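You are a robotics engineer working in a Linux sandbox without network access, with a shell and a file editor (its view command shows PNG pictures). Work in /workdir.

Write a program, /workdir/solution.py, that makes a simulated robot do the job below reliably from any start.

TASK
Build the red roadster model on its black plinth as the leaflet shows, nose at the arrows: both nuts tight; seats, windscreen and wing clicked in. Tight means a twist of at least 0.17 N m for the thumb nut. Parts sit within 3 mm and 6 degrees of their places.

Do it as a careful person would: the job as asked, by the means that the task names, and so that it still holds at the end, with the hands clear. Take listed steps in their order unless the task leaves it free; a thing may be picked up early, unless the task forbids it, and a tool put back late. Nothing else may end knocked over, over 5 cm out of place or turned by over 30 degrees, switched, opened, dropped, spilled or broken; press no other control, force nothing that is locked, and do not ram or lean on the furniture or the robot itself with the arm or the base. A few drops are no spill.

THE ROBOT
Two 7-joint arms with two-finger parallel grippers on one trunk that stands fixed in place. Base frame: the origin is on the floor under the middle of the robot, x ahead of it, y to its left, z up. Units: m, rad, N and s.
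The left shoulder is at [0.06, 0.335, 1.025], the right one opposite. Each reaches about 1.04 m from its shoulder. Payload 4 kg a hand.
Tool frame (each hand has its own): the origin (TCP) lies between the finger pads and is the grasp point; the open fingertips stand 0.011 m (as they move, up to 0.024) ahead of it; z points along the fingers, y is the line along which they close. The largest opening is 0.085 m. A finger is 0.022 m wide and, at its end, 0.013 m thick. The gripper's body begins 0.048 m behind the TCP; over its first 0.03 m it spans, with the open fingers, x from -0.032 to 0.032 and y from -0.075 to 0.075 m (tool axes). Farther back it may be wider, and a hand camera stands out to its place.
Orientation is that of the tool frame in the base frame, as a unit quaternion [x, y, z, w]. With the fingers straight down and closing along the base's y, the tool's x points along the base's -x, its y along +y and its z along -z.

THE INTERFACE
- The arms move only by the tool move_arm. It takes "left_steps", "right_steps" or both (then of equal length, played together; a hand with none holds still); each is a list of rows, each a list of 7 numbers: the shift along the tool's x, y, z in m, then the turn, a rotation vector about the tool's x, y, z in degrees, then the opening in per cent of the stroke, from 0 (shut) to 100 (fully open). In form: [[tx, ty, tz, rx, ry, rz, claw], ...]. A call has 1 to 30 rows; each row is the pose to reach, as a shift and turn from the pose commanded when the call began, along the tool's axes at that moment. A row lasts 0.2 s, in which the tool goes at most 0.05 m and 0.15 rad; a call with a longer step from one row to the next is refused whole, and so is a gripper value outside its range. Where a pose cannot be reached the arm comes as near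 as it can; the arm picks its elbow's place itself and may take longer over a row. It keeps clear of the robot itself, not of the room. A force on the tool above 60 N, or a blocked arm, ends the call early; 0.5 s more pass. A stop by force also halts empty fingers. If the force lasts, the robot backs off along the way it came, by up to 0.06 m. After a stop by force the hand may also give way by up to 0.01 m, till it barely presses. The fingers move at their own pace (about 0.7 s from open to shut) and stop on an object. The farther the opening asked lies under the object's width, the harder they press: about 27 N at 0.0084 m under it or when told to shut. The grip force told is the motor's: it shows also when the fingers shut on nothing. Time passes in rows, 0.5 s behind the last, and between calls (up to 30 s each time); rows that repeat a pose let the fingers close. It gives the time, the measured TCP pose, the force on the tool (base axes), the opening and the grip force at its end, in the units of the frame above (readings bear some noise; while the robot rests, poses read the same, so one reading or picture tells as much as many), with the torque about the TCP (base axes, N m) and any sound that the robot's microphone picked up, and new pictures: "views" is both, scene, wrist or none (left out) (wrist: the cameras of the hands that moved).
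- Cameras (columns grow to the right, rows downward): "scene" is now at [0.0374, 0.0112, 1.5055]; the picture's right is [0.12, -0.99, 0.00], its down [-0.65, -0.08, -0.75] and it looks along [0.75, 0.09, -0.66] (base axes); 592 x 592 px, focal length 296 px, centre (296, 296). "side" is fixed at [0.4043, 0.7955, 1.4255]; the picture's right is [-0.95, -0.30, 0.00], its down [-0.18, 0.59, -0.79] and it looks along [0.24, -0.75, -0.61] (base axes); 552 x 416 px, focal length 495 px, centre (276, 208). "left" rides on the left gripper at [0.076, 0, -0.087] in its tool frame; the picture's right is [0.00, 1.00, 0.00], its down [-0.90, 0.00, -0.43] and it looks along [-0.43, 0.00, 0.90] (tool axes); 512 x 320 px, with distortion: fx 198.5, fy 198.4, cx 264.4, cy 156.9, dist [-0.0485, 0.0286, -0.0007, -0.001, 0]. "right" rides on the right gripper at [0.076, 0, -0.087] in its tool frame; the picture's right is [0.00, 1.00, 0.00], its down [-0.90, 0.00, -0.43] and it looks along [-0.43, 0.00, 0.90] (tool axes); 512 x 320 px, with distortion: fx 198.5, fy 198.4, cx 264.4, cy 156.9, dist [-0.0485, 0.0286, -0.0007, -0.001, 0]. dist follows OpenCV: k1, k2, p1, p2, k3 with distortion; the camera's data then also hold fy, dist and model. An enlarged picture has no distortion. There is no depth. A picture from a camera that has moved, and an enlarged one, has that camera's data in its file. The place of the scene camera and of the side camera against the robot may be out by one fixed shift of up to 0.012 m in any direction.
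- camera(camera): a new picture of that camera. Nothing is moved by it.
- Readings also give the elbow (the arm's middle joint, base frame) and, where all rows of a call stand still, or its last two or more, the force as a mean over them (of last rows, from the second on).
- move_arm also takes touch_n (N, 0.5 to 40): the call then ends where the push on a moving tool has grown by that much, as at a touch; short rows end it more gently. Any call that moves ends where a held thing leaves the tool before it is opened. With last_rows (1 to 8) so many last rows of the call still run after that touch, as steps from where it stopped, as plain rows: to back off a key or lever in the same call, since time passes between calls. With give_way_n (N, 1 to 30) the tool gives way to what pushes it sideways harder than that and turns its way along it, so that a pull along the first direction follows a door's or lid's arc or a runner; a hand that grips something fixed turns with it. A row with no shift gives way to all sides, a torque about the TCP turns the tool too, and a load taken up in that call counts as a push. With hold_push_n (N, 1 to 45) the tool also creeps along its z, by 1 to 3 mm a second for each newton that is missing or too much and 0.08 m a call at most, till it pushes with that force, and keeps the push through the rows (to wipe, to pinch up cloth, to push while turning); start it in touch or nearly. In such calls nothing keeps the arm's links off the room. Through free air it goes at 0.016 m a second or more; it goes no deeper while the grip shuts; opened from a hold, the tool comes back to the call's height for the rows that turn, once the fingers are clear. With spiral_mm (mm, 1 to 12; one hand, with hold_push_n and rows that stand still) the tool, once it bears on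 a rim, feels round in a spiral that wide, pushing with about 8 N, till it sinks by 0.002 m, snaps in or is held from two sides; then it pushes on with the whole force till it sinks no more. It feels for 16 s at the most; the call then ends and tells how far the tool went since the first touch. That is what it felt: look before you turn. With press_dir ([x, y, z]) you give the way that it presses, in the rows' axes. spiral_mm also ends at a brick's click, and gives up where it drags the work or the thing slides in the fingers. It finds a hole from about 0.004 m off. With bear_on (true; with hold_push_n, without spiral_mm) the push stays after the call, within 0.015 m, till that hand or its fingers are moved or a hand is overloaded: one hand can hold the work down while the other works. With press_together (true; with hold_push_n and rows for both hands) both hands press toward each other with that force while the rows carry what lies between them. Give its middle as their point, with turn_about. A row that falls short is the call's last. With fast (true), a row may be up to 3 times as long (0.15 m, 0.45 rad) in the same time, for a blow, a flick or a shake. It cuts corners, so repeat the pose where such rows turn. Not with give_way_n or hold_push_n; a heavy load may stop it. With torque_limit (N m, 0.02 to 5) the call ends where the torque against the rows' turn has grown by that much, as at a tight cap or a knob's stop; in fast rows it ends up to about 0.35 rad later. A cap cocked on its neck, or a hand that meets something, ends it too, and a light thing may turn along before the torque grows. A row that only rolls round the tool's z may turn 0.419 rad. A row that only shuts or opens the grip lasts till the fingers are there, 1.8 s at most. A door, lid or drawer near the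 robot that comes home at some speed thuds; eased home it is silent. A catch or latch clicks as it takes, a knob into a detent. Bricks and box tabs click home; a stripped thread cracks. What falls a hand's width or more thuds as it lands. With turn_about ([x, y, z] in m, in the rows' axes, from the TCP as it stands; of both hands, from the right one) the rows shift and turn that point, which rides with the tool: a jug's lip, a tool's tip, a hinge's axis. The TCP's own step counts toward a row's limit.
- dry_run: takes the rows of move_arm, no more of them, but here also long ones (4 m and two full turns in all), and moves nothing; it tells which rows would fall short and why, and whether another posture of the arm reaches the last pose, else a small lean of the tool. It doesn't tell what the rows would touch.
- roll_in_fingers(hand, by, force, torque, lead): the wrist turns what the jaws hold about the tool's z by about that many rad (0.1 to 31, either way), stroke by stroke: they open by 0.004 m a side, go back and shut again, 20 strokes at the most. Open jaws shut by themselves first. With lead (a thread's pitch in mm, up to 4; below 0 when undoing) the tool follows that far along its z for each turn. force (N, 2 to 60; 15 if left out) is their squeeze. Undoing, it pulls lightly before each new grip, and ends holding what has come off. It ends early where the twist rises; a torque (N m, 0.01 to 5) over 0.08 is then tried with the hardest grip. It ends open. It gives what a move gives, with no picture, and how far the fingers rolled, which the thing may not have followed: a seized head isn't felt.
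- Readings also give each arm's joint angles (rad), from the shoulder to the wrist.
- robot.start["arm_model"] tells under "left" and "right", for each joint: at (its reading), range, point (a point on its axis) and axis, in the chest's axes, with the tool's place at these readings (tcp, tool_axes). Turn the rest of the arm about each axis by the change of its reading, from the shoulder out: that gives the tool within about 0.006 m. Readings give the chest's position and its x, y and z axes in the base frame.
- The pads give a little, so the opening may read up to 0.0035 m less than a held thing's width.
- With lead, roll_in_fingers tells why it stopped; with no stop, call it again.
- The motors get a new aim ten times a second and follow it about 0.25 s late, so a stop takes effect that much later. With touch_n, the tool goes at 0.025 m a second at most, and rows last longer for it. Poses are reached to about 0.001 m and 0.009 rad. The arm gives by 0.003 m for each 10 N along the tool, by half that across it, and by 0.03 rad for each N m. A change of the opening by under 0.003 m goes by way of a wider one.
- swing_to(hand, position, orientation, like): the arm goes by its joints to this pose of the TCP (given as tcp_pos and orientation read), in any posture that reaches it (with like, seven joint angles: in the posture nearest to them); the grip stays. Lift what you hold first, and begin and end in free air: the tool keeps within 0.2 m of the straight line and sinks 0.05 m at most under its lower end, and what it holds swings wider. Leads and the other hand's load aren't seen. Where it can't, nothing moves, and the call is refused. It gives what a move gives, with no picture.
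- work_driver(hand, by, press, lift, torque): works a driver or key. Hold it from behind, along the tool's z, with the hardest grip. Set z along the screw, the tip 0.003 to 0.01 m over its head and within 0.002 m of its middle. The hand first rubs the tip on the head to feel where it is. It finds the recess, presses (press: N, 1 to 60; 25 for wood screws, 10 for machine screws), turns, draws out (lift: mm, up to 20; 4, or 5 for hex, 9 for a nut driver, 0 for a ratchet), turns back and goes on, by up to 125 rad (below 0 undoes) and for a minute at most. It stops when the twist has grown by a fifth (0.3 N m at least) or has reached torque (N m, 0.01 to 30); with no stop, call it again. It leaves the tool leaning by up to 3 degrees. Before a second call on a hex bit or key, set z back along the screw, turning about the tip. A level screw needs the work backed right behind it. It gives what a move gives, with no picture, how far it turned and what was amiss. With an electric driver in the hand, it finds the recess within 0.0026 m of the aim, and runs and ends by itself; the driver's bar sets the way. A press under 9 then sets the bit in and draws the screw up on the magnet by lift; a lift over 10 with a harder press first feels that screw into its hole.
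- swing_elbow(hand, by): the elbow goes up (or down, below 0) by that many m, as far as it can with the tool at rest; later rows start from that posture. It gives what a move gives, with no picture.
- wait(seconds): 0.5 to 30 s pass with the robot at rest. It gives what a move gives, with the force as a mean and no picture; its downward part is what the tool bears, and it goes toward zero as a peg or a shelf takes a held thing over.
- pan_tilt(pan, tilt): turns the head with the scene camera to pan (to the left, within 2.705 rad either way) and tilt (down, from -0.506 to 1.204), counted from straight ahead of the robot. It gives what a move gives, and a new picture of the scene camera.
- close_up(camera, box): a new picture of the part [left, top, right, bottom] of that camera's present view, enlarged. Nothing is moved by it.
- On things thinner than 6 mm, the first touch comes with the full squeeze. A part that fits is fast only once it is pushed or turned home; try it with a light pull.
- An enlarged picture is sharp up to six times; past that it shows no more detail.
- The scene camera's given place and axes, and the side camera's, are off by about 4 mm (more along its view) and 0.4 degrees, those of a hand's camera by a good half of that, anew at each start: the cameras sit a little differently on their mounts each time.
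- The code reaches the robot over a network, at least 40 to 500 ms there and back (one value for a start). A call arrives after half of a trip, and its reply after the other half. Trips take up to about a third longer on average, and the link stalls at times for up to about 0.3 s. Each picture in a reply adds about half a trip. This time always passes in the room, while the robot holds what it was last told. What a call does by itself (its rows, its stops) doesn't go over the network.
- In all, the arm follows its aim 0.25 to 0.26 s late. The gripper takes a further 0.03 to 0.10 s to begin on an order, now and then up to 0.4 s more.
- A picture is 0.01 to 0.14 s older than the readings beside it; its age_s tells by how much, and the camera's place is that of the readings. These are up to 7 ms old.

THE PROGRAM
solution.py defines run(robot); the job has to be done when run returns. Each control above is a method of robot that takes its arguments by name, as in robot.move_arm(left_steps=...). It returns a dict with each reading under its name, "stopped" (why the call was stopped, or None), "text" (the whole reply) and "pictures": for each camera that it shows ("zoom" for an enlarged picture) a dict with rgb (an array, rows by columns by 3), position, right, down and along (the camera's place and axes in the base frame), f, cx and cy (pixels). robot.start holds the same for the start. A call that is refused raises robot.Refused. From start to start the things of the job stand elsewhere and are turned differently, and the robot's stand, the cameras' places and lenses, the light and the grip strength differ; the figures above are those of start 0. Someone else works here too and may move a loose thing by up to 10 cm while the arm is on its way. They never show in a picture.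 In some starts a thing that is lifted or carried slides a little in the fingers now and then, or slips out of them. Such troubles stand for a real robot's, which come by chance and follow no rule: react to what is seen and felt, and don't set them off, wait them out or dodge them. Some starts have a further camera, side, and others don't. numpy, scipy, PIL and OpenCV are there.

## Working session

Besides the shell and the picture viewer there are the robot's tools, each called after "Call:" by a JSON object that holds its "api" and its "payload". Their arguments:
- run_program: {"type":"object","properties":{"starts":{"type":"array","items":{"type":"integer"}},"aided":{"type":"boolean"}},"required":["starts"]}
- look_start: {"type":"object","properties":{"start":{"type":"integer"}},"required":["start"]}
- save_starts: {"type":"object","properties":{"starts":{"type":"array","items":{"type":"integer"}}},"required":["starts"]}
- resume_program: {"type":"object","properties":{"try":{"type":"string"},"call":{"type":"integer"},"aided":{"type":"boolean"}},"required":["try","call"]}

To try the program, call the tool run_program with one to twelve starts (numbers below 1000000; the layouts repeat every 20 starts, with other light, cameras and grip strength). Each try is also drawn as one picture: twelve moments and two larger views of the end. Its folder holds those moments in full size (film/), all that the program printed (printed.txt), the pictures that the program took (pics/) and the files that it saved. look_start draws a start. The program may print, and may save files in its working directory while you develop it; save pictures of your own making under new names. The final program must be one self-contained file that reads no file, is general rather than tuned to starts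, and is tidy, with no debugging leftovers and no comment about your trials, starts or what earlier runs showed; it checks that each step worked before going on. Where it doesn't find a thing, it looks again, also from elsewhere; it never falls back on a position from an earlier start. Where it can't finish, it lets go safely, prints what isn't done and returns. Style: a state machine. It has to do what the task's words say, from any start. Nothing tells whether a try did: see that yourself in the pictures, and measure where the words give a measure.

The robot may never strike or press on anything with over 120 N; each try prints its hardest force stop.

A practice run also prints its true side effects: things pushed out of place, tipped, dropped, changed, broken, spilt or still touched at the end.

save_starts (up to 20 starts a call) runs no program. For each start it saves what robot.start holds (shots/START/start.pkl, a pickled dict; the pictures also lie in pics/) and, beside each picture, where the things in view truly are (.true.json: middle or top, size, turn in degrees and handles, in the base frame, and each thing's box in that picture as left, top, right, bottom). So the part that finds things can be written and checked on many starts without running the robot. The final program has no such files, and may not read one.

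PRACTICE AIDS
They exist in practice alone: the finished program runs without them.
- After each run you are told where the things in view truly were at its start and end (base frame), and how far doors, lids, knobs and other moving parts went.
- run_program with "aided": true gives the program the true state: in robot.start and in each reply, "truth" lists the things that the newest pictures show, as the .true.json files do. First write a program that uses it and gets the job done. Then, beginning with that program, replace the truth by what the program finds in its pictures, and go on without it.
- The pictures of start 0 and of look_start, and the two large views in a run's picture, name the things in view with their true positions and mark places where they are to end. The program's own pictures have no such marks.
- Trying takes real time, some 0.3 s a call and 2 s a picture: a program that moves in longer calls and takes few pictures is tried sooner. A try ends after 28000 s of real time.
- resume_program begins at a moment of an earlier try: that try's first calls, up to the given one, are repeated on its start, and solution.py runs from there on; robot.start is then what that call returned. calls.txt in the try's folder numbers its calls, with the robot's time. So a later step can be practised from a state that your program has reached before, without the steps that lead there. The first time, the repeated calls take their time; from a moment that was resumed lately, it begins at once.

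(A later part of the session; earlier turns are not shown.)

View /tmp/side0.png

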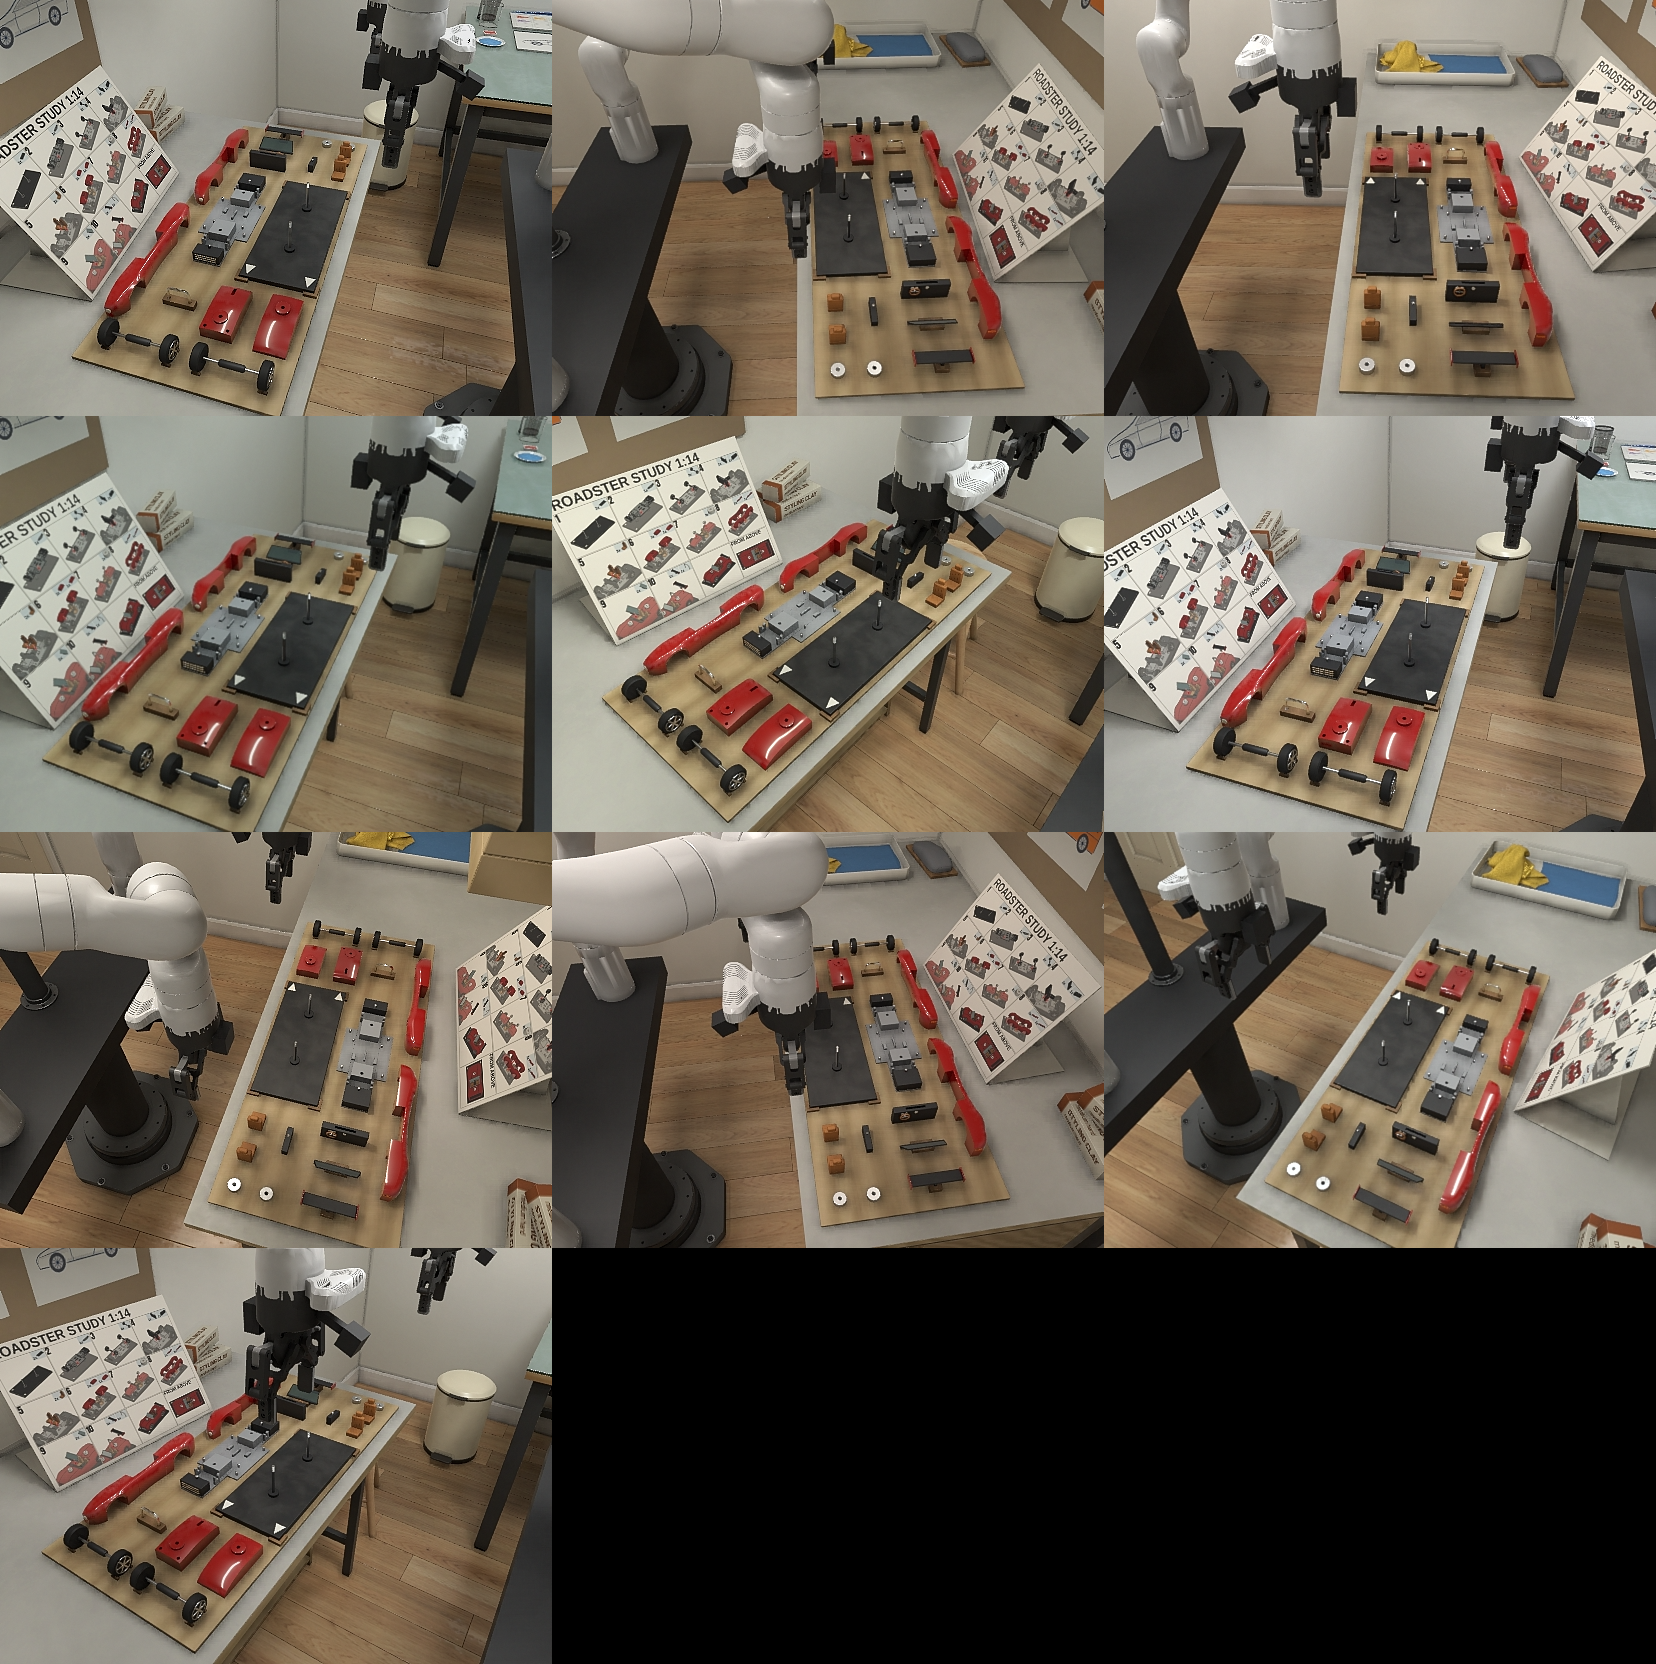

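View /tmp/scene0.png

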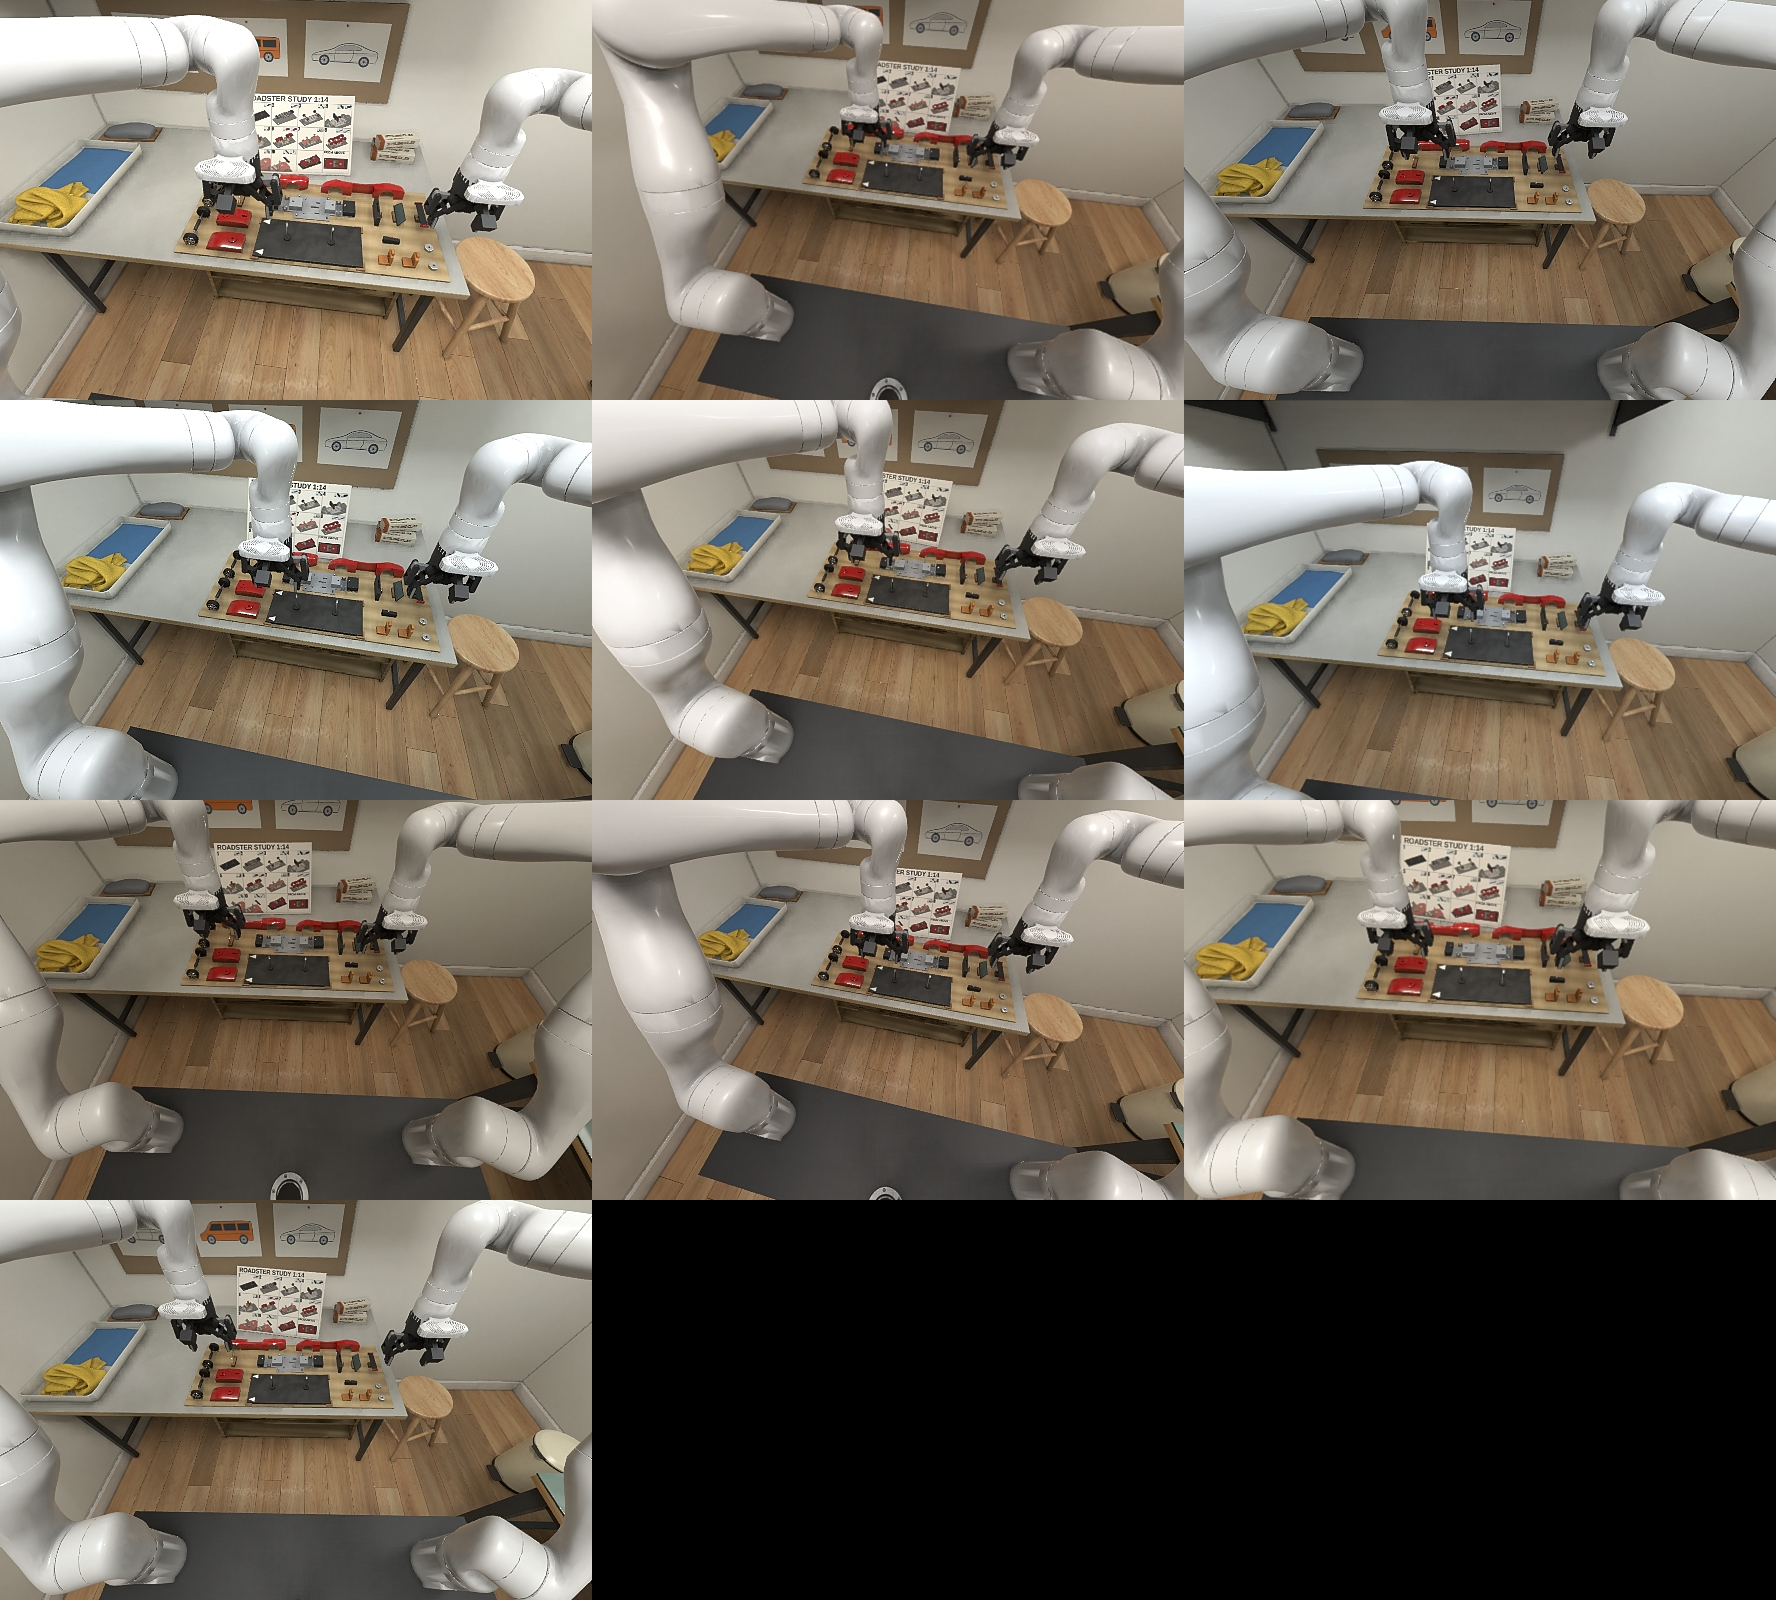

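```bash
cd /workdir; python3 -c "
import json,pickle,glob,collections
C=collections.Counter()
for s in range(20):
    T=set()
    for f in glob.glob(f'shots/{s}/pics/*.true.json'):
        for t in json.load(open(f))['things']:
            T.add((t['name'],tuple(t['centre']),t['yaw']))
    C.update(T)
for k in sorted(C): print(k,C[k])
"
mkdir -p dev
cat > dev/base.py <<'EOF'
import numpy as np, cv2, pickle
from scipy.spatial.transform import Rotation as Rot

DOWN = np.array([[-1.,0,0],[0,1,0],[0,0,-1]])
def rz(a): return Rot.from_euler('z',a,degrees=True).as_matrix()
def ry(a): return Rot.from_euler('y',a,degrees=True).as_matrix()
def rx(a): return Rot.from_euler('x',a,degrees=True).as_matrix()

class Bot:
    def __init__(s, robot):
        s.r=robot; s.last=robot.start; s.claw={'left':100.,'right':100.}
        s.n=0
    def pose(s,h):
        return np.array(s.last[h+'_tcp_pos']), Rot.from_quat(s.last[h+'_orientation']).as_matrix()
    def call(s,name,**k):
        o=getattr(s.r,name)(**k)
        if 'left_tcp_pos' in o: s.last=o
        return o
    def move(s,h,p=None,R=None,claw=None,step=0.04,astep=0.14,hold=0,**k):
        p0,R0=s.pose(h)
        p=p0 if p is None else np.array(p,float); R=R0 if R is None else R
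        if claw is not None: s.claw[h]=claw
        d=R0.T@(p-p0); w=Rot.from_matrix(R0.T@R).as_rotvec()
        n=max(1,int(np.ceil(max(np.linalg.norm(d)/step,np.linalg.norm(w)/astep))))
        if n>30-hold:
            f=(29-hold)/n
            s.move(h,p0+f*(p-p0),R0@Rot.from_rotvec(w*f).as_matrix(),claw,step,astep,0,**k)
            return s.move(h,p,R,claw,step,astep,hold,**k)
        rows=[[*(d*i/n),*np.degrees(w*i/n),s.claw[h]] for i in range(1,n+1)]
        rows+= [rows[-1]]*hold
        o=s.call('move_arm',**{h+'_steps':[[float(x) for x in r] for r in rows]},**k)
        if o['stopped']: print('STOPPED',o['stopped'])
        return o
    def save(s,pic,name,h=None):
        d=dict(pic); d['reading']={k:v for k,v in s.last.items() if k not in('pictures','arm_model')}
        pickle.dump(d,open(name+'.pkl','wb'))
        cv2.imwrite(name+'.png',pic['rgb'][...,::-1])
    def zoom(s,cam,box,name):
        o=s.r.close_up(camera=cam,box=box); p=o['pictures']['zoom']; s.save(p,name); return p
    def shot(s,cam,name):
        o=s.r.camera(camera=cam); p=o['pictures'][cam]; s.save(p,name); return p
EOF
cat dev/base.py - > solution.py <<'EOF'
def run(robot):
    import os,sys
    print(os.getcwd(), os.listdir('.'), sys.version, os.path.exists('/workdir/dev/base.py'), os.cpu_count())
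    b=Bot(robot)
    b.move('right',[0.5,-0.45,1.05],DOWN)
    o=b.move('left',[0.76,0.08,1.0],ry(-35)@DOWN)
    print(o['text'])
    b.shot('left','l0')
    o=robot.close_up(camera='left',box=[130,20,400,260]); print(o['text']); print({k:(v.shape if k=='rgb' else v) for k,v in o['pictures']['zoom'].items()})
    o=robot.close_up(camera='left',box=[200,100,280,180]); print({k:(v.shape if k=='rgb' else v) for k,v in o['pictures']['zoom'].items()})
    o=robot.close_up(camera='left',box=[200,100,360,160]); print({k:(v.shape if k=='rgb' else v) for k,v in o['pictures']['zoom'].items()})
    o=robot.close_up(camera='left',box=[0,0,512,320]); print({k:(v.shape if k=='rgb' else v) for k,v in o['pictures']['zoom'].items()})
    b.move('left',[0.5,0.45,1.05],DOWN)
    o=robot.pan_tilt(pan=0.05,tilt=0.65)
    print(o['text'])
    o=robot.close_up(camera='scene',box=[230,220,350,340]); print({k:(v.shape if k=='rgb' else v) for k,v in o['pictures']['zoom'].items()})
EOF
```

```text
('left model flank', (0.836, 0.208, 0.773), -90.0) 20
('model bonnet', (0.563, 0.29, 0.763), -90.0) 20
('model centre console', (0.629, -0.21, 0.761), -90.0) 20
('model dashboard', (0.733, -0.176, 0.769), -90.0) 20
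('model floor pan', (0.743, 0.04, 0.764), -90.0) 20
('model rear deck', (0.656, 0.29, 0.763), -90.0) 20
('model rear wing', (0.733, -0.315, 0.765), -90.0) 20
('model roll hoop', (0.746, 0.29, 0.768), -90.0) 20
('model seat', (0.559, -0.253, 0.774), -90.0) 20
('model seat', (0.559, -0.185, 0.774), -90.0) 20
('model wheel set', (0.606, 0.394, 0.77), -90.0) 20
('model wheel set', (0.766, 0.394, 0.77), -90.0) 20
('model windscreen', (0.733, -0.246, 0.766), -90.0) 20
('right model flank', (0.838, -0.128, 0.773), -90.0) 20
('thumb nut', (0.556, -0.32, 0.753), -90.0) 20
('thumb nut', (0.618, -0.32, 0.753), -90.0) 20
```

Call:
{"api": "run_program", "payload": {"starts": [0], "aided": true}}

```text
start 0: the program ran to its end; ended at 10 s after 10 calls; force stops 0; side effects: none; picture: runs/002_start0/film.png
truly, at the start (base frame, m): model floor pan middle [0.743, 0.04, 0.764], turned -90.0 degrees; model wheel set middle [0.606, 0.394, 0.77], turned -90.0 degrees; model wheel set middle [0.766, 0.394, 0.77], turned -90.0 degrees; model centre console middle [0.629, -0.21, 0.761], turned -90.0 degrees; model dashboard middle [0.733, -0.176, 0.769], turned -90.0 degrees; model bonnet middle [0.563, 0.29, 0.763], turned -90.0 degrees; model rear deck middle [0.656, 0.29, 0.763], turned -90.0 degrees; left model flank middle [0.836, 0.208, 0.773], turned -90.0 degrees; right model flank middle [0.838, -0.128, 0.773], turned -90.0 degrees; model roll hoop middle [0.746, 0.29, 0.768], turned -90.0 degrees; model seat middle [0.559, -0.185, 0.774], turned -90.0 degrees; model seat middle [0.559, -0.253, 0.774], turned -90.0 degrees; thumb nut middle [0.556, -0.32, 0.753], turned -90.0 degrees; thumb nut middle [0.618, -0.32, 0.753], turned -90.0 degrees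; model windscreen middle [0.733, -0.246, 0.766], turned -90.0 degrees; model rear wing middle [0.733, -0.315, 0.765], turned -90.0 degrees
truly, at the end (base frame, m): model floor pan middle [0.743, 0.04, 0.764], turned -90.0 degrees; model wheel set middle [0.606, 0.394, 0.77], turned -90.0 degrees; model wheel set middle [0.766, 0.394, 0.77], turned -90.0 degrees; model centre console middle [0.629, -0.21, 0.761], turned -90.0 degrees; model dashboard middle [0.733, -0.176, 0.769], turned -90.0 degrees; model bonnet middle [0.563, 0.29, 0.763], turned -90.0 degrees; model rear deck middle [0.656, 0.29, 0.763], turned -90.0 degrees; left model flank middle [0.836, 0.208, 0.773], turned -90.0 degrees; right model flank middle [0.838, -0.128, 0.773], turned -90.0 degrees; model roll hoop middle [0.746, 0.29, 0.768], turned -90.0 degrees; model seat middle [0.559, -0.185, 0.774], turned -90.0 degrees; model seat middle [0.559, -0.253, 0.774], turned -90.0 degrees; thumb nut middle [0.556, -0.32, 0.753], turned -90.0 degrees; thumb nut middle [0.618, -0.32, 0.753], turned -90.0 degrees; model windscreen middle [0.733, -0.246, 0.766], turned -90.0 degrees; model rear wing middle [0.733, -0.315, 0.765], turned -90.0 degrees
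01, 0.0]
right_opening: 0.0851
right_finger_force: 0.1
right_joint angles: [-0.881, 0.564, -1.072, 1.377, 0.49, 1.484, 2.979]
right_elbow: [0.1921, -0.5046, 1.382]
left joints allow a turn about the tool's z of: [0.873, -6.283]
chest position: [0.0001, 0.0001, 1.0247]
chest axes: [[1.0, -0.0001, 0.0], [0.0001, 1.0, 0.0], [0.0, 0.0, 1.0]]
head pan, tilt: [0.119, 0.719]
1.30 times; it has an f, cx and cy of its own
{'position': array([0.6485, 0.0805, 1.0265]), 'right': array([-3.e-04,  1.e+00, -1.e-04]), 'down': array([4.939e-01, 3.000e-04, 8.696e-01]), 'along': array([ 8.696e-01,  2.000e-04, -4.939e-01]), 'f': 258.9, 'cx': 254.6, 'cy': 182.1, 'age_s': 0.033, 'rgb': (320, 512, 3)}
{'position': array([0.6486, 0.0807, 1.027 ]), 'right': array([-6.e-04,  1.e+00, -0.e+00]), 'down': array([4.93e-01, 3.00e-04, 8.70e-01]), 'along': array([ 8.70e-01,  5.00e-04, -4.93e-01]), 'f': 788.0, 'cx': 353.5, 'cy': 227.6, 'age_s': 0.044, 'rgb': (320, 512, 3)}
{'position': array([0.6485, 0.0807, 1.0271]), 'right': array([-7.e-04,  1.e+00, -2.e-04]), 'down': array([4.93e-01, 5.00e-04, 8.70e-01]), 'along': array([ 8.70e-01,  5.00e-04, -4.93e-01]), 'f': 628.1, 'cx': 205.1, 'cy': 246.1, 'age_s': 0.031, 'rgb': (320, 512, 3)}
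{'position': array([0.6485, 0.0807, 1.0271]), 'right': array([-7.e-04,  1.e+00, -4.e-04]), 'down': array([4.93e-01, 6.00e-04, 8.70e-01]), 'along': array([ 8.70e-01,  5.00e-04, -4.93e-01]), 'f': 194.5, 'cx': 262.2, 'cy': 156.5, 'age_s': 0.041, 'rgb': (320, 512, 3)}
time_s: 9.8
left_tcp_pos: [0.5007, 0.4501, 1.0479]
left_orientation: [0.001, 1.0, -0.001, 0.002]
left_contact_force: [0.0, -1.0, -0.8]
left_moment: [0.0, 0.01, -0.02]
left_opening: 0.0852
left_finger_force: 0.1
left_joint angles: [-0.824, 0.503, -0.911, 1.388, 0.393, 1.436, 3.067]
left_elbow: [0.1922, 0.4799, 1.3962]
right_tcp_pos: [0.5015, -0.4481, 1.0494]
right_orientation: [0.0, 1.0, 0.0, 0.0]
right_contact_force: [0.3, 0.7, -0.7]
right_moment: [0.05, 0.0, -0.01]
right_opening: 0.0851
right_finger_force: 0.0
right_joint angles: [-0.881, 0.564, -1.072, 1.377, 0.49, 1.482, 2.978]
right_elbow: [0.1945, -0.5057, 1.3845]
chest position: [0.0, 0.0001, 1.0247]
chest axes: [[1.0, 0.0, 0.0], [0.0, 1.0, 0.0], [0.0, 0.0, 1.0]]
head pan, tilt: [0.051, 0.649]
{'position': array([0.0412, 0.0049, 1.5123]), 'right': array([ 0.0506, -0.9987,  0.    ]), 'down': array([-0.6038, -0.0306, -0.7965]), 'along': array([ 0.7955,  0.0403, -0.6046]), 'f': 1462.4, 'cx': 325.6, 'cy': 374.9, 'age_s': 0.037, 'rgb': (592, 592, 3)}
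```

```bash
cd /workdir; ls -laR runs | head -60; head -40 runs/002_start0/printed.txt; cat runs/002_start0/calls.txt
```

```text
runs:
total 12
drwxr-xr-x 3 agent agent 4096 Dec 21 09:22 .
drwxr-xr-x 7 agent agent 4096 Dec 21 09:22 ..
drwxr-xr-x 4 agent agent 4096 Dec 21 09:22 002_start0

runs/002_start0:
total 1656
drwxr-xr-x 4 agent agent   4096 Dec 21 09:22 .
drwxr-xr-x 3 agent agent   4096 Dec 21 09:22 ..
-rw-r--r-- 1 agent agent    169 Jan  1  1970 calls.txt
drwxr-xr-x 2 agent agent   4096 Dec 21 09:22 film
-rw-r--r-- 1 agent agent 928771 Jan  1  1970 film.png
-rw-r--r-- 1 agent agent 496178 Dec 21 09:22 l0.pkl
-rw-r--r-- 1 agent agent 234568 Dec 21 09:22 l0.png
drwxr-xr-x 2 agent agent   4096 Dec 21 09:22 pics
-rw-r--r-- 1 agent agent   3090 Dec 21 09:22 printed.txt
-rw-r--r-- 1 agent agent   3093 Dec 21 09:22 solution.py

runs/002_start0/film:
total 2352
drwxr-xr-x 2 agent agent   4096 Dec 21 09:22 .
drwxr-xr-x 4 agent agent   4096 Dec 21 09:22 ..
-rw-r--r-- 1 agent agent 206788 Jan  1  1970 00_0s.png
-rw-r--r-- 1 agent agent 206788 Jan  1  1970 01_0s.png
-rw-r--r-- 1 agent agent 186289 Jan  1  1970 02_5s.png
-rw-r--r-- 1 agent agent 186289 Jan  1  1970 03_5s.png
-rw-r--r-- 1 agent agent 186289 Jan  1  1970 04_5s.png
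-rw-r--r-- 1 agent agent 186289 Jan  1  1970 05_5s.png
-rw-r--r-- 1 agent agent 204166 Jan  1  1970 06_10s.png
-rw-r--r-- 1 agent agent 204166 Jan  1  1970 07_10s.png
-rw-r--r-- 1 agent agent 204166 Jan  1  1970 08_10s.png
-rw-r--r-- 1 agent agent 204166 Jan  1  1970 09_10s.png
-rw-r--r-- 1 agent agent 204072 Jan  1  1970 10_10s.png
-rw-r--r-- 1 agent agent 204072 Jan  1  1970 11_10s.png

runs/002_start0/pics:
total 3404
drwxr-xr-x 2 agent agent   4096 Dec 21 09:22 .
drwxr-xr-x 4 agent agent   4096 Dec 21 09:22 ..
-rw-r--r-- 1 agent agent    275 Jan  1  1970 000_left.json
-rw-r--r-- 1 agent agent 223537 Jan  1  1970 000_left.png
-rw-r--r-- 1 agent agent    277 Jan  1  1970 000_right.json
-rw-r--r-- 1 agent agent 210426 Jan  1  1970 000_right.png
-rw-r--r-- 1 agent agent    197 Jan  1  1970 000_scene.json
-rw-r--r-- 1 agent agent 496006 Jan  1  1970 000_scene.png
-rw-r--r-- 1 agent agent    199 Jan  1  1970 000_side.json
-rw-r--r-- 1 agent agent 367726 Jan  1  1970 000_side.png
-rw-r--r-- 1 agent agent    274 Jan  1  1970 003_left.json
-rw-r--r-- 1 agent agent 223473 Jan  1  1970 003_left.png
-rw-r--r-- 1 agent agent    196 Jan  1  1970 004_zoom.json
-rw-r--r-- 1 agent agent 226297 Jan  1  1970 004_zoom.png
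-rw-r--r-- 1 agent agent    186 Jan  1  1970 006_zoom.json
-rw-r--r-- 1 agent agent 224733 Jan  1  1970 006_zoom.png
-rw-r--r-- 1 agent agent    190 Jan  1  1970 007_zoom.json
-rw-r--r-- 1 agent agent 231897 Jan  1  1970 007_zoom.png
-rw-r--r-- 1 agent agent    190 Jan  1  1970 008_zoom.json
-rw-r--r-- 1 agent agent 225807 Jan  1  1970 008_zoom.png
-rw-r--r-- 1 agent agent    197 Jan  1  1970 010_scene.json
-rw-r--r-- 1 agent agent 494090 Jan  1  1970 010_scene.png
/workdir/runs/002_start0 ['.link', 'solution.py', 'printed.txt', 'pics'] 3.13.15 (main, Aug  5 2026, 12:25:43) [GCC 15.3.0] True 2
time_s: 4.9
left_tcp_pos: [0.76, 0.0811, 0.9989]
left_orientation: [0.0, 0.954, 0.001, 0.299]
left_contact_force: [-0.3, -0.5, -0.1]
left_moment: [-0.01, -0.01, 0.01]
left_opening: 0.0852
left_finger_force: 0.0
left_joint angles: [0.239, 0.764, -0.433, 1.121, 0.77, 0.866, 2.278]
left_elbow: [0.3424, 0.2673, 1.3282]
right_tcp_pos: [0.5017, -0.4484, 1.0493]
right_orientation: [0.0, 1.0, 0.0, 0.0]
right_contact_force: [0.1, 0.1, 0.2]
right_moment: [-0.01, 0.01, 0.0]
right_opening: 0.0851
right_finger_force: 0.1
right_joint angles: [-0.881, 0.564, -1.072, 1.377, 0.49, 1.484, 2.979]
right_elbow: [0.1921, -0.5046, 1.382]
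left joints allow a turn about the tool's z of: [0.873, -6.283]
chest position: [0.0001, 0.0001, 1.0247]
chest axes: [[1.0, -0.0001, 0.0], [0.0001, 1.0, 0.0], [0.0, 0.0, 1.0]]
head pan, tilt: [0.119, 0.719]
1.30 times; it has an f, cx and cy of its own
{'position': array([0.6485, 0.0805, 1.0265]), 'right': array([-3.e-04,  1.e+00, -1.e-04]), 'down': array([4.939e-01, 3.000e-04, 8.696e-01]), 'along': array([ 8.696e-01,  2.000e-04, -4.939e-01]), 'f': 258.9, 'cx': 254.6, 'cy': 182.1, 'age_s': 0.033, 'rgb': (320, 512, 3)}
{'position': array([0.6486, 0.0807, 1.027 ]), 'right': array([-6.e-04,  1.e+00, -0.e+00]), 'down': array([4.93e-01, 3.00e-04, 8.70e-01]), 'along': array([ 8.70e-01,  5.00e-04, -4.93e-01]), 'f': 788.0, 'cx': 353.5, 'cy': 227.6, 'age_s': 0.044, 'rgb': (320, 512, 3)}
{'position': array([0.6485, 0.0807, 1.0271]), 'right': array([-7.e-04,  1.e+00, -2.e-04]), 'down': array([4.93e-01, 5.00e-04, 8.70e-01]), 'along': array([ 8.70e-01,  5.00e-04, -4.93e-01]), 'f': 628.1, 'cx': 205.1, 'cy': 246.1, 'age_s': 0.031, 'rgb': (320, 512, 3)}
{'position': array([0.6485, 0.0807, 1.0271]), 'right': array([-7.e-04,  1.e+00, -4.e-04]), 'down': array([4.93e-01, 6.00e-04, 8.70e-01]), 'along': array([ 8.70e-01,  5.00e-04, -4.93e-01]), 'f': 194.5, 'cx': 262.2, 'cy': 156.5, 'age_s': 0.041, 'rgb': (320, 512, 3)}
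time_s: 9.8
left_tcp_pos: [0.5007, 0.4501, 1.0479]
left_orientation: [0.001, 1.0, -0.001, 0.002]
left_contact_force: [0.0, -1.0, -0.8]
left_moment: [0.0, 0.01, -0.02]
left_opening: 0.0852
left_finger_force: 0.1
left_joint angles: [-0.824, 0.503, -0.911, 1.388, 0.393, 1.436, 3.067]
left_elbow: [0.1922, 0.4799, 1.3962]
right_tcp_pos: [0.5015, -0.4481, 1.0494]
right_orientation: [0.0, 1.0, 0.0, 0.0]
right_contact_force: [0.3, 0.7, -0.7]
right_moment: [0.05, 0.0, -0.01]
1 2.4 s move_arm
2 4.9 s move_arm
3 5.0 s camera
4 5.1 s close_up
5 5.2 s close_up
6 5.3 s close_up
7 5.5 s close_up
8 8.6 s move_arm
9 9.8 s pan_tilt
10 9.9 s close_up
```

```bash
cd /workdir; cat > dev/mont.py <<'EOF'
import sys
from PIL import Image, ImageDraw
import os
def mont(out, files, cols=3, scale=1.0):
    ims=[Image.open(f).convert('RGB') for f in files]
    ims=[i.resize((int(i.width*scale),int(i.height*scale)),Image.LANCZOS) for i in ims]
    w=max(i.width for i in ims); h=max(i.height for i in ims)
    rows=(len(ims)+cols-1)//cols
    W=Image.new('RGB',(w*cols,h*rows))
    for k,i in enumerate(ims):
        ImageDraw.Draw(i).text((3,3),os.path.basename(files[k]),fill=(0,255,0))
        W.paste(i,((k%cols)*w,(k//cols)*h))
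    W.save(out)
if __name__=='__main__':
    mont(sys.argv[1],sys.argv[4:],int(sys.argv[2]),float(sys.argv[3]))
EOF
python3 dev/mont.py /tmp/m.png 3 1 runs/002_start0/pics/00[3-8]*.png runs/002_start0/pics/01*.png
```

```text
(no output)
```

View /tmp/m.png

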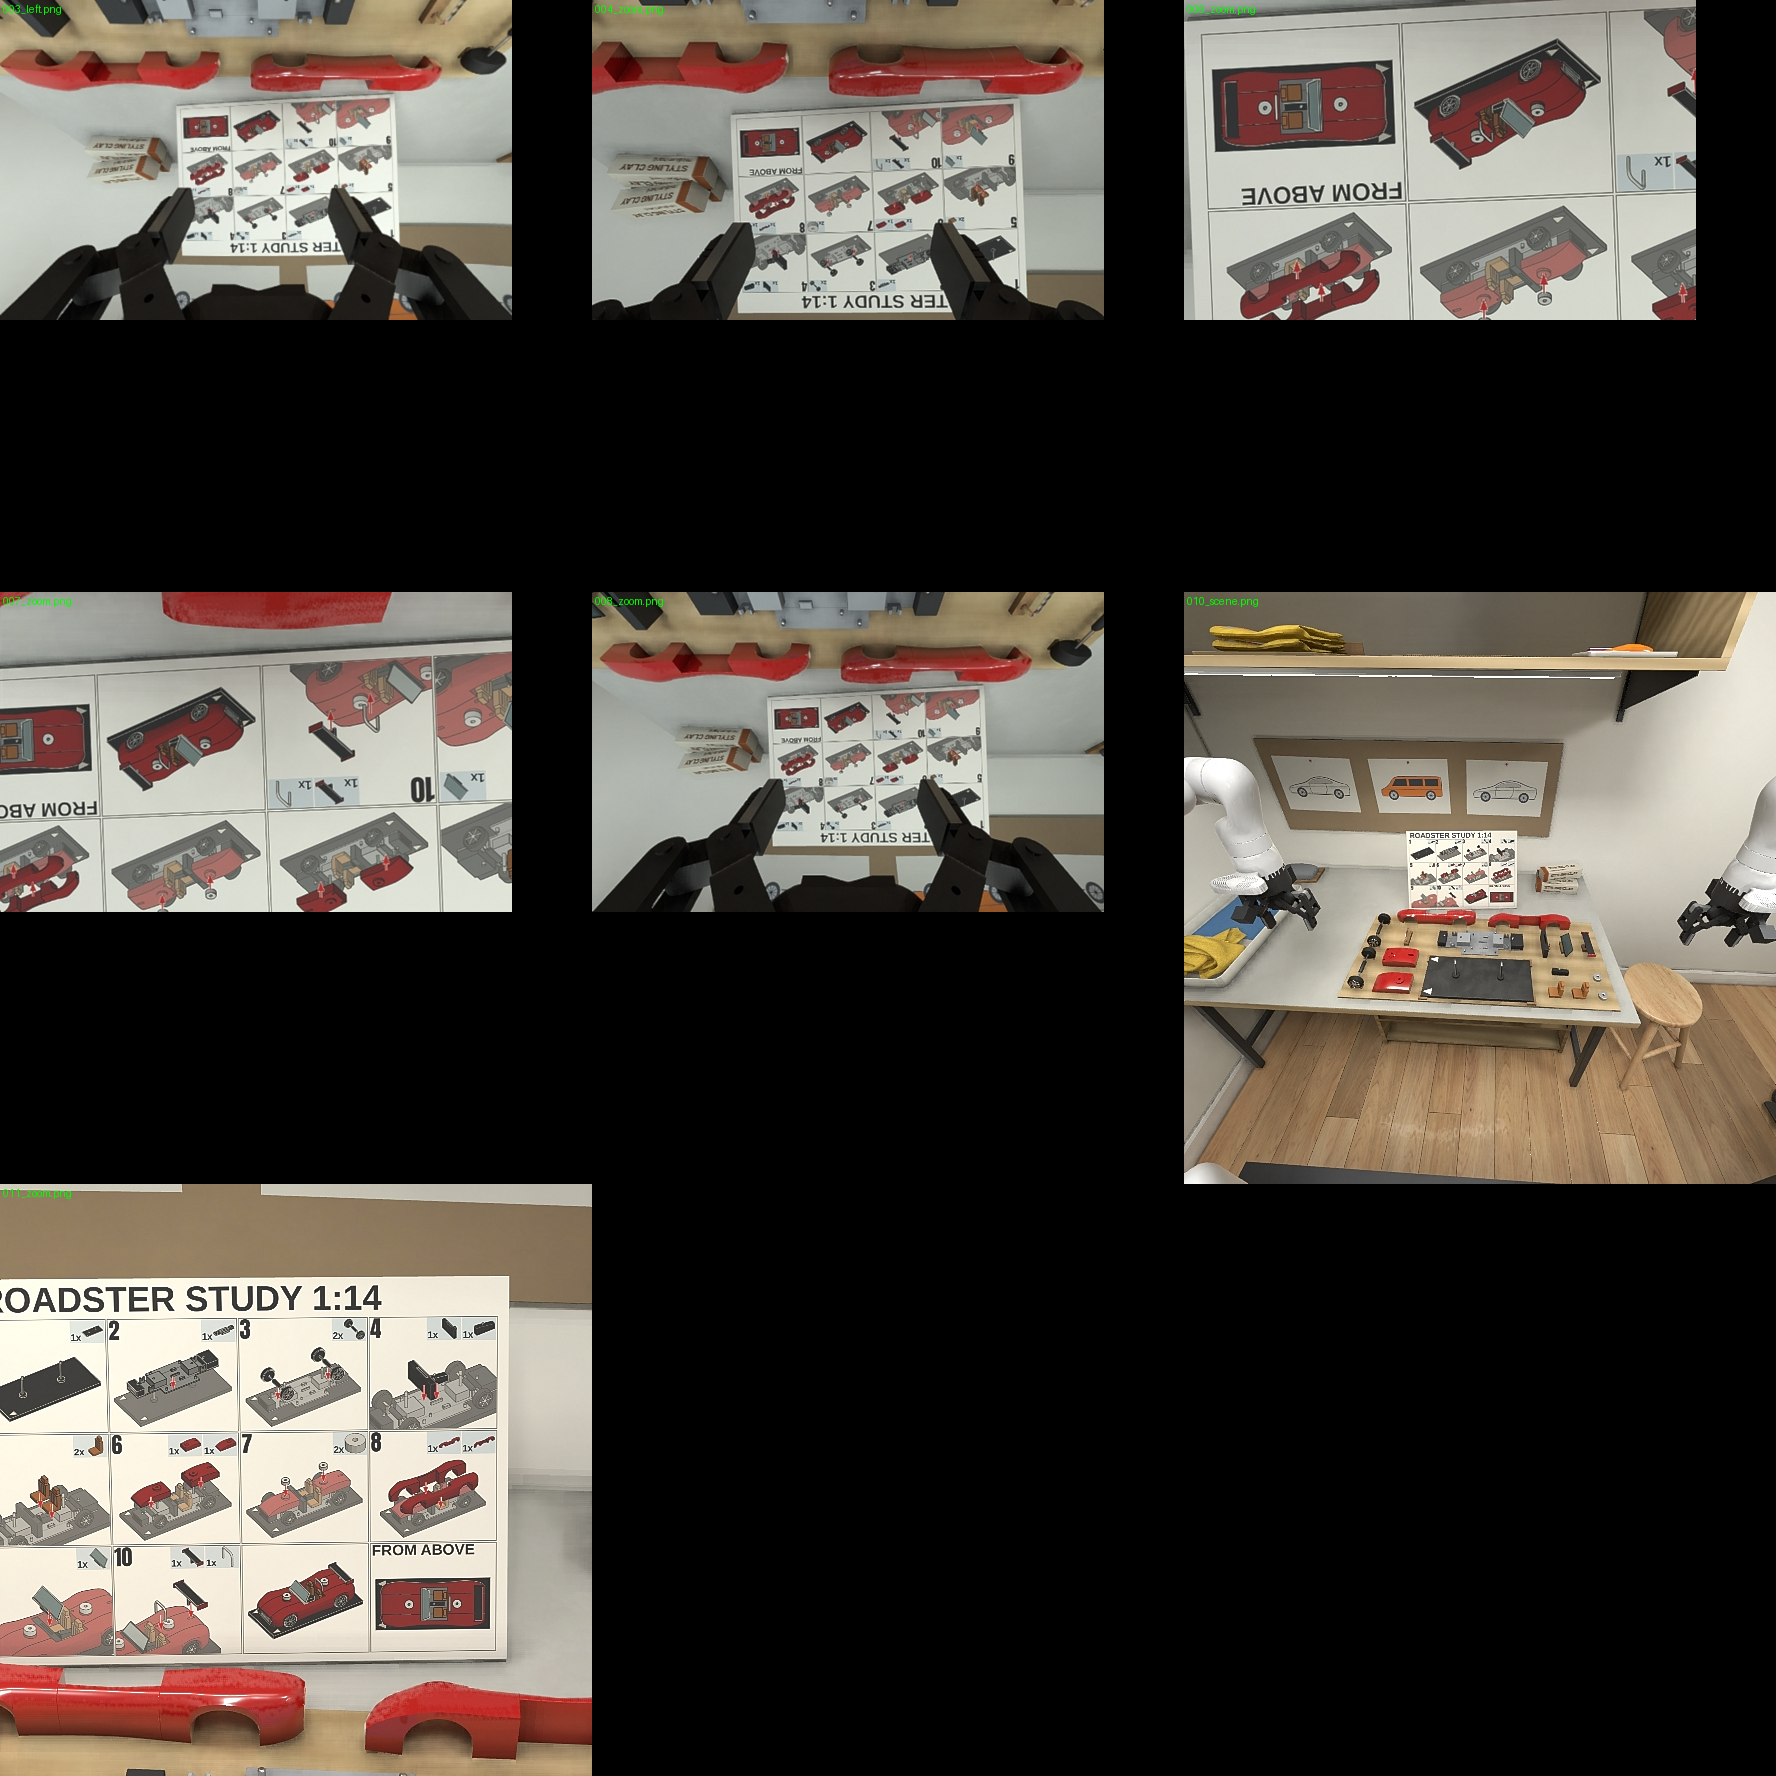

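```bash
cd /workdir; cat >> dev/base.py <<'EOF'

CAM_P=np.array([0.076,0,-0.087])
def project(pic,X):
    X=np.atleast_2d(X)-pic['position']
    z=X@pic['along']; x=X@pic['right']/z; y=X@pic['down']/z
    if 'dist' in pic:
        k1,k2,p1,p2,k3=pic['dist']; r2=x*x+y*y; g=1+k1*r2+k2*r2*r2
        x,y=x*g+2*p1*x*y+p2*(r2+2*x*x), y*g+p1*(r2+2*y*y)+2*p2*x*y
    return np.stack([pic['f']*x+pic['cx'],pic['f']*y+pic['cy']],1)
def hand_cam(b,h):
    p,R=b.pose(h)
    return dict(position=p+R@CAM_P,right=R@[0,1,0],down=R@[-0.9022,0,-0.4313],along=R@[-0.4313,0,0.9022],f=198.5,cx=264.4,cy=156.9,dist=[-0.0485,0.0286,-0.0007,-0.001,0])
def zoom_at(b,h,X,name,z=6.0):
    u,v=project(hand_cam(b,h),X)[0]
    w,hh=512/z/1.22/2,320/z/1.22/2
    u=np.clip(u,w,512-w); v=np.clip(v,hh,320-hh)
    return b.zoom(h,[int(round(u-w)),int(round(v-hh)),int(round(u+w)),int(round(v+hh))],name)
def view_pose(X,yaw,tilt,dist,off=12):
    """tool pose such that camera sees X at dist, looking 'tilt' deg from vertical toward heading yaw"""
    R=rz(yaw)@ry(-(tilt-off))@DOWN
    d=rz(yaw)@ry(-tilt)@np.array([0,0,-1.])
    c=np.array(X)-d*dist
    return c-R@CAM_P,R
EOF
cat > solution.py <<'EOF'
import sys; sys.path.insert(0,'/workdir/dev')
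from base import *
def run(robot):
    b=Bot(robot)
    b.move('right',[0.5,-0.45,1.05],DOWN)
    o=b.move('left',[0.82,0.08,0.97],ry(-50)@DOWN,hold=2)
    b.shot('left','l0')
    for i,v in enumerate(range(0,200,45)):
        for j,u in enumerate(range(120,440,75)):
            b.zoom('left',[u,v,u+78,v+49],f'leaf_{i}_{j}')
EOF
```

```text
(no output)
```

Call:
{"api": "run_program", "payload": {"starts": [0]}}

```text
start 0: the program ran to its end; ended at 9 s after 28 calls; force stops 0; side effects: none; picture: runs/003_start0/film.png
truly, at the start (base frame, m): model floor pan middle [0.743, 0.04, 0.764], turned -90.0 degrees; model wheel set middle [0.606, 0.394, 0.77], turned -90.0 degrees; model wheel set middle [0.766, 0.394, 0.77], turned -90.0 degrees; model centre console middle [0.629, -0.21, 0.761], turned -90.0 degrees; model dashboard middle [0.733, -0.176, 0.769], turned -90.0 degrees; model bonnet middle [0.563, 0.29, 0.763], turned -90.0 degrees; model rear deck middle [0.656, 0.29, 0.763], turned -90.0 degrees; left model flank middle [0.836, 0.208, 0.773], turned -90.0 degrees; right model flank middle [0.838, -0.128, 0.773], turned -90.0 degrees; model roll hoop middle [0.746, 0.29, 0.768], turned -90.0 degrees; model seat middle [0.559, -0.185, 0.774], turned -90.0 degrees; model seat middle [0.559, -0.253, 0.774], turned -90.0 degrees; thumb nut middle [0.556, -0.32, 0.753], turned -90.0 degrees; thumb nut middle [0.618, -0.32, 0.753], turned -90.0 degrees; model windscreen middle [0.733, -0.246, 0.766], turned -90.0 degrees; model rear wing middle [0.733, -0.315, 0.765], turned -90.0 degrees
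truly, at the end (base frame, m): model floor pan middle [0.743, 0.04, 0.764], turned -90.0 degrees; model wheel set middle [0.606, 0.394, 0.77], turned -90.0 degrees; model wheel set middle [0.766, 0.394, 0.77], turned -90.0 degrees; model centre console middle [0.629, -0.21, 0.761], turned -90.0 degrees; model dashboard middle [0.733, -0.176, 0.769], turned -90.0 degrees; model bonnet middle [0.563, 0.29, 0.763], turned -90.0 degrees; model rear deck middle [0.656, 0.29, 0.763], turned -90.0 degrees; left model flank middle [0.836, 0.208, 0.773], turned -90.0 degrees; right model flank middle [0.838, -0.128, 0.773], turned -90.0 degrees; model roll hoop middle [0.746, 0.29, 0.768], turned -90.0 degrees; model seat middle [0.559, -0.185, 0.774], turned -90.0 degrees; model seat middle [0.559, -0.253, 0.774], turned -90.0 degrees; thumb nut middle [0.556, -0.32, 0.753], turned -90.0 degrees; thumb nut middle [0.618, -0.32, 0.753], turned -90.0 degrees; model windscreen middle [0.733, -0.246, 0.766], turned -90.0 degrees; model rear wing middle [0.733, -0.315, 0.765], turned -90.0 degrees
```

```bash
cd /workdir; cat > /tmp/st.py <<'EOF'
import pickle,glob,numpy as np,cv2,sys
ps=[pickle.load(open(f,'rb')) for f in sorted(glob.glob('runs/003_start0/leaf_*.pkl'))]
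F=1200;W,H=2600,1700;cx,cy=1300,1250
out=np.zeros((H,W,3),np.uint8)
for p in ps:
    s=F/p['f']
    M=np.array([[s,0,cx-s*p['cx']],[0,s,cy-s*p['cy']]])
    w=cv2.warpAffine(p['rgb'],M,(W,H),flags=cv2.INTER_CUBIC); m=cv2.warpAffine(np.ones((320,512),np.uint8),M,(W,H),flags=cv2.INTER_NEAREST)
    m=cv2.erode(m,np.ones((5,5)))
    out[m>0]=w[m>0]
ys,xs=np.nonzero(out.sum(2)); out=out[ys.min():ys.max(),xs.min():xs.max()]
print(out.shape,[round(p['f']) for p in ps])
cv2.imwrite('/tmp/leaf.png',out[::-1,::-1,::-1])
EOF
python3 /tmp/st.py
```

```text
(1410, 2189, 3) [1259, 1253, 1246, 1261, 1234, 1257, 1261, 1253, 1255, 1249, 1267, 1283, 1276, 1256, 1261, 1269, 1289, 1285, 1254, 1265, 1261, 1276, 1270, 1253, 1261]
```

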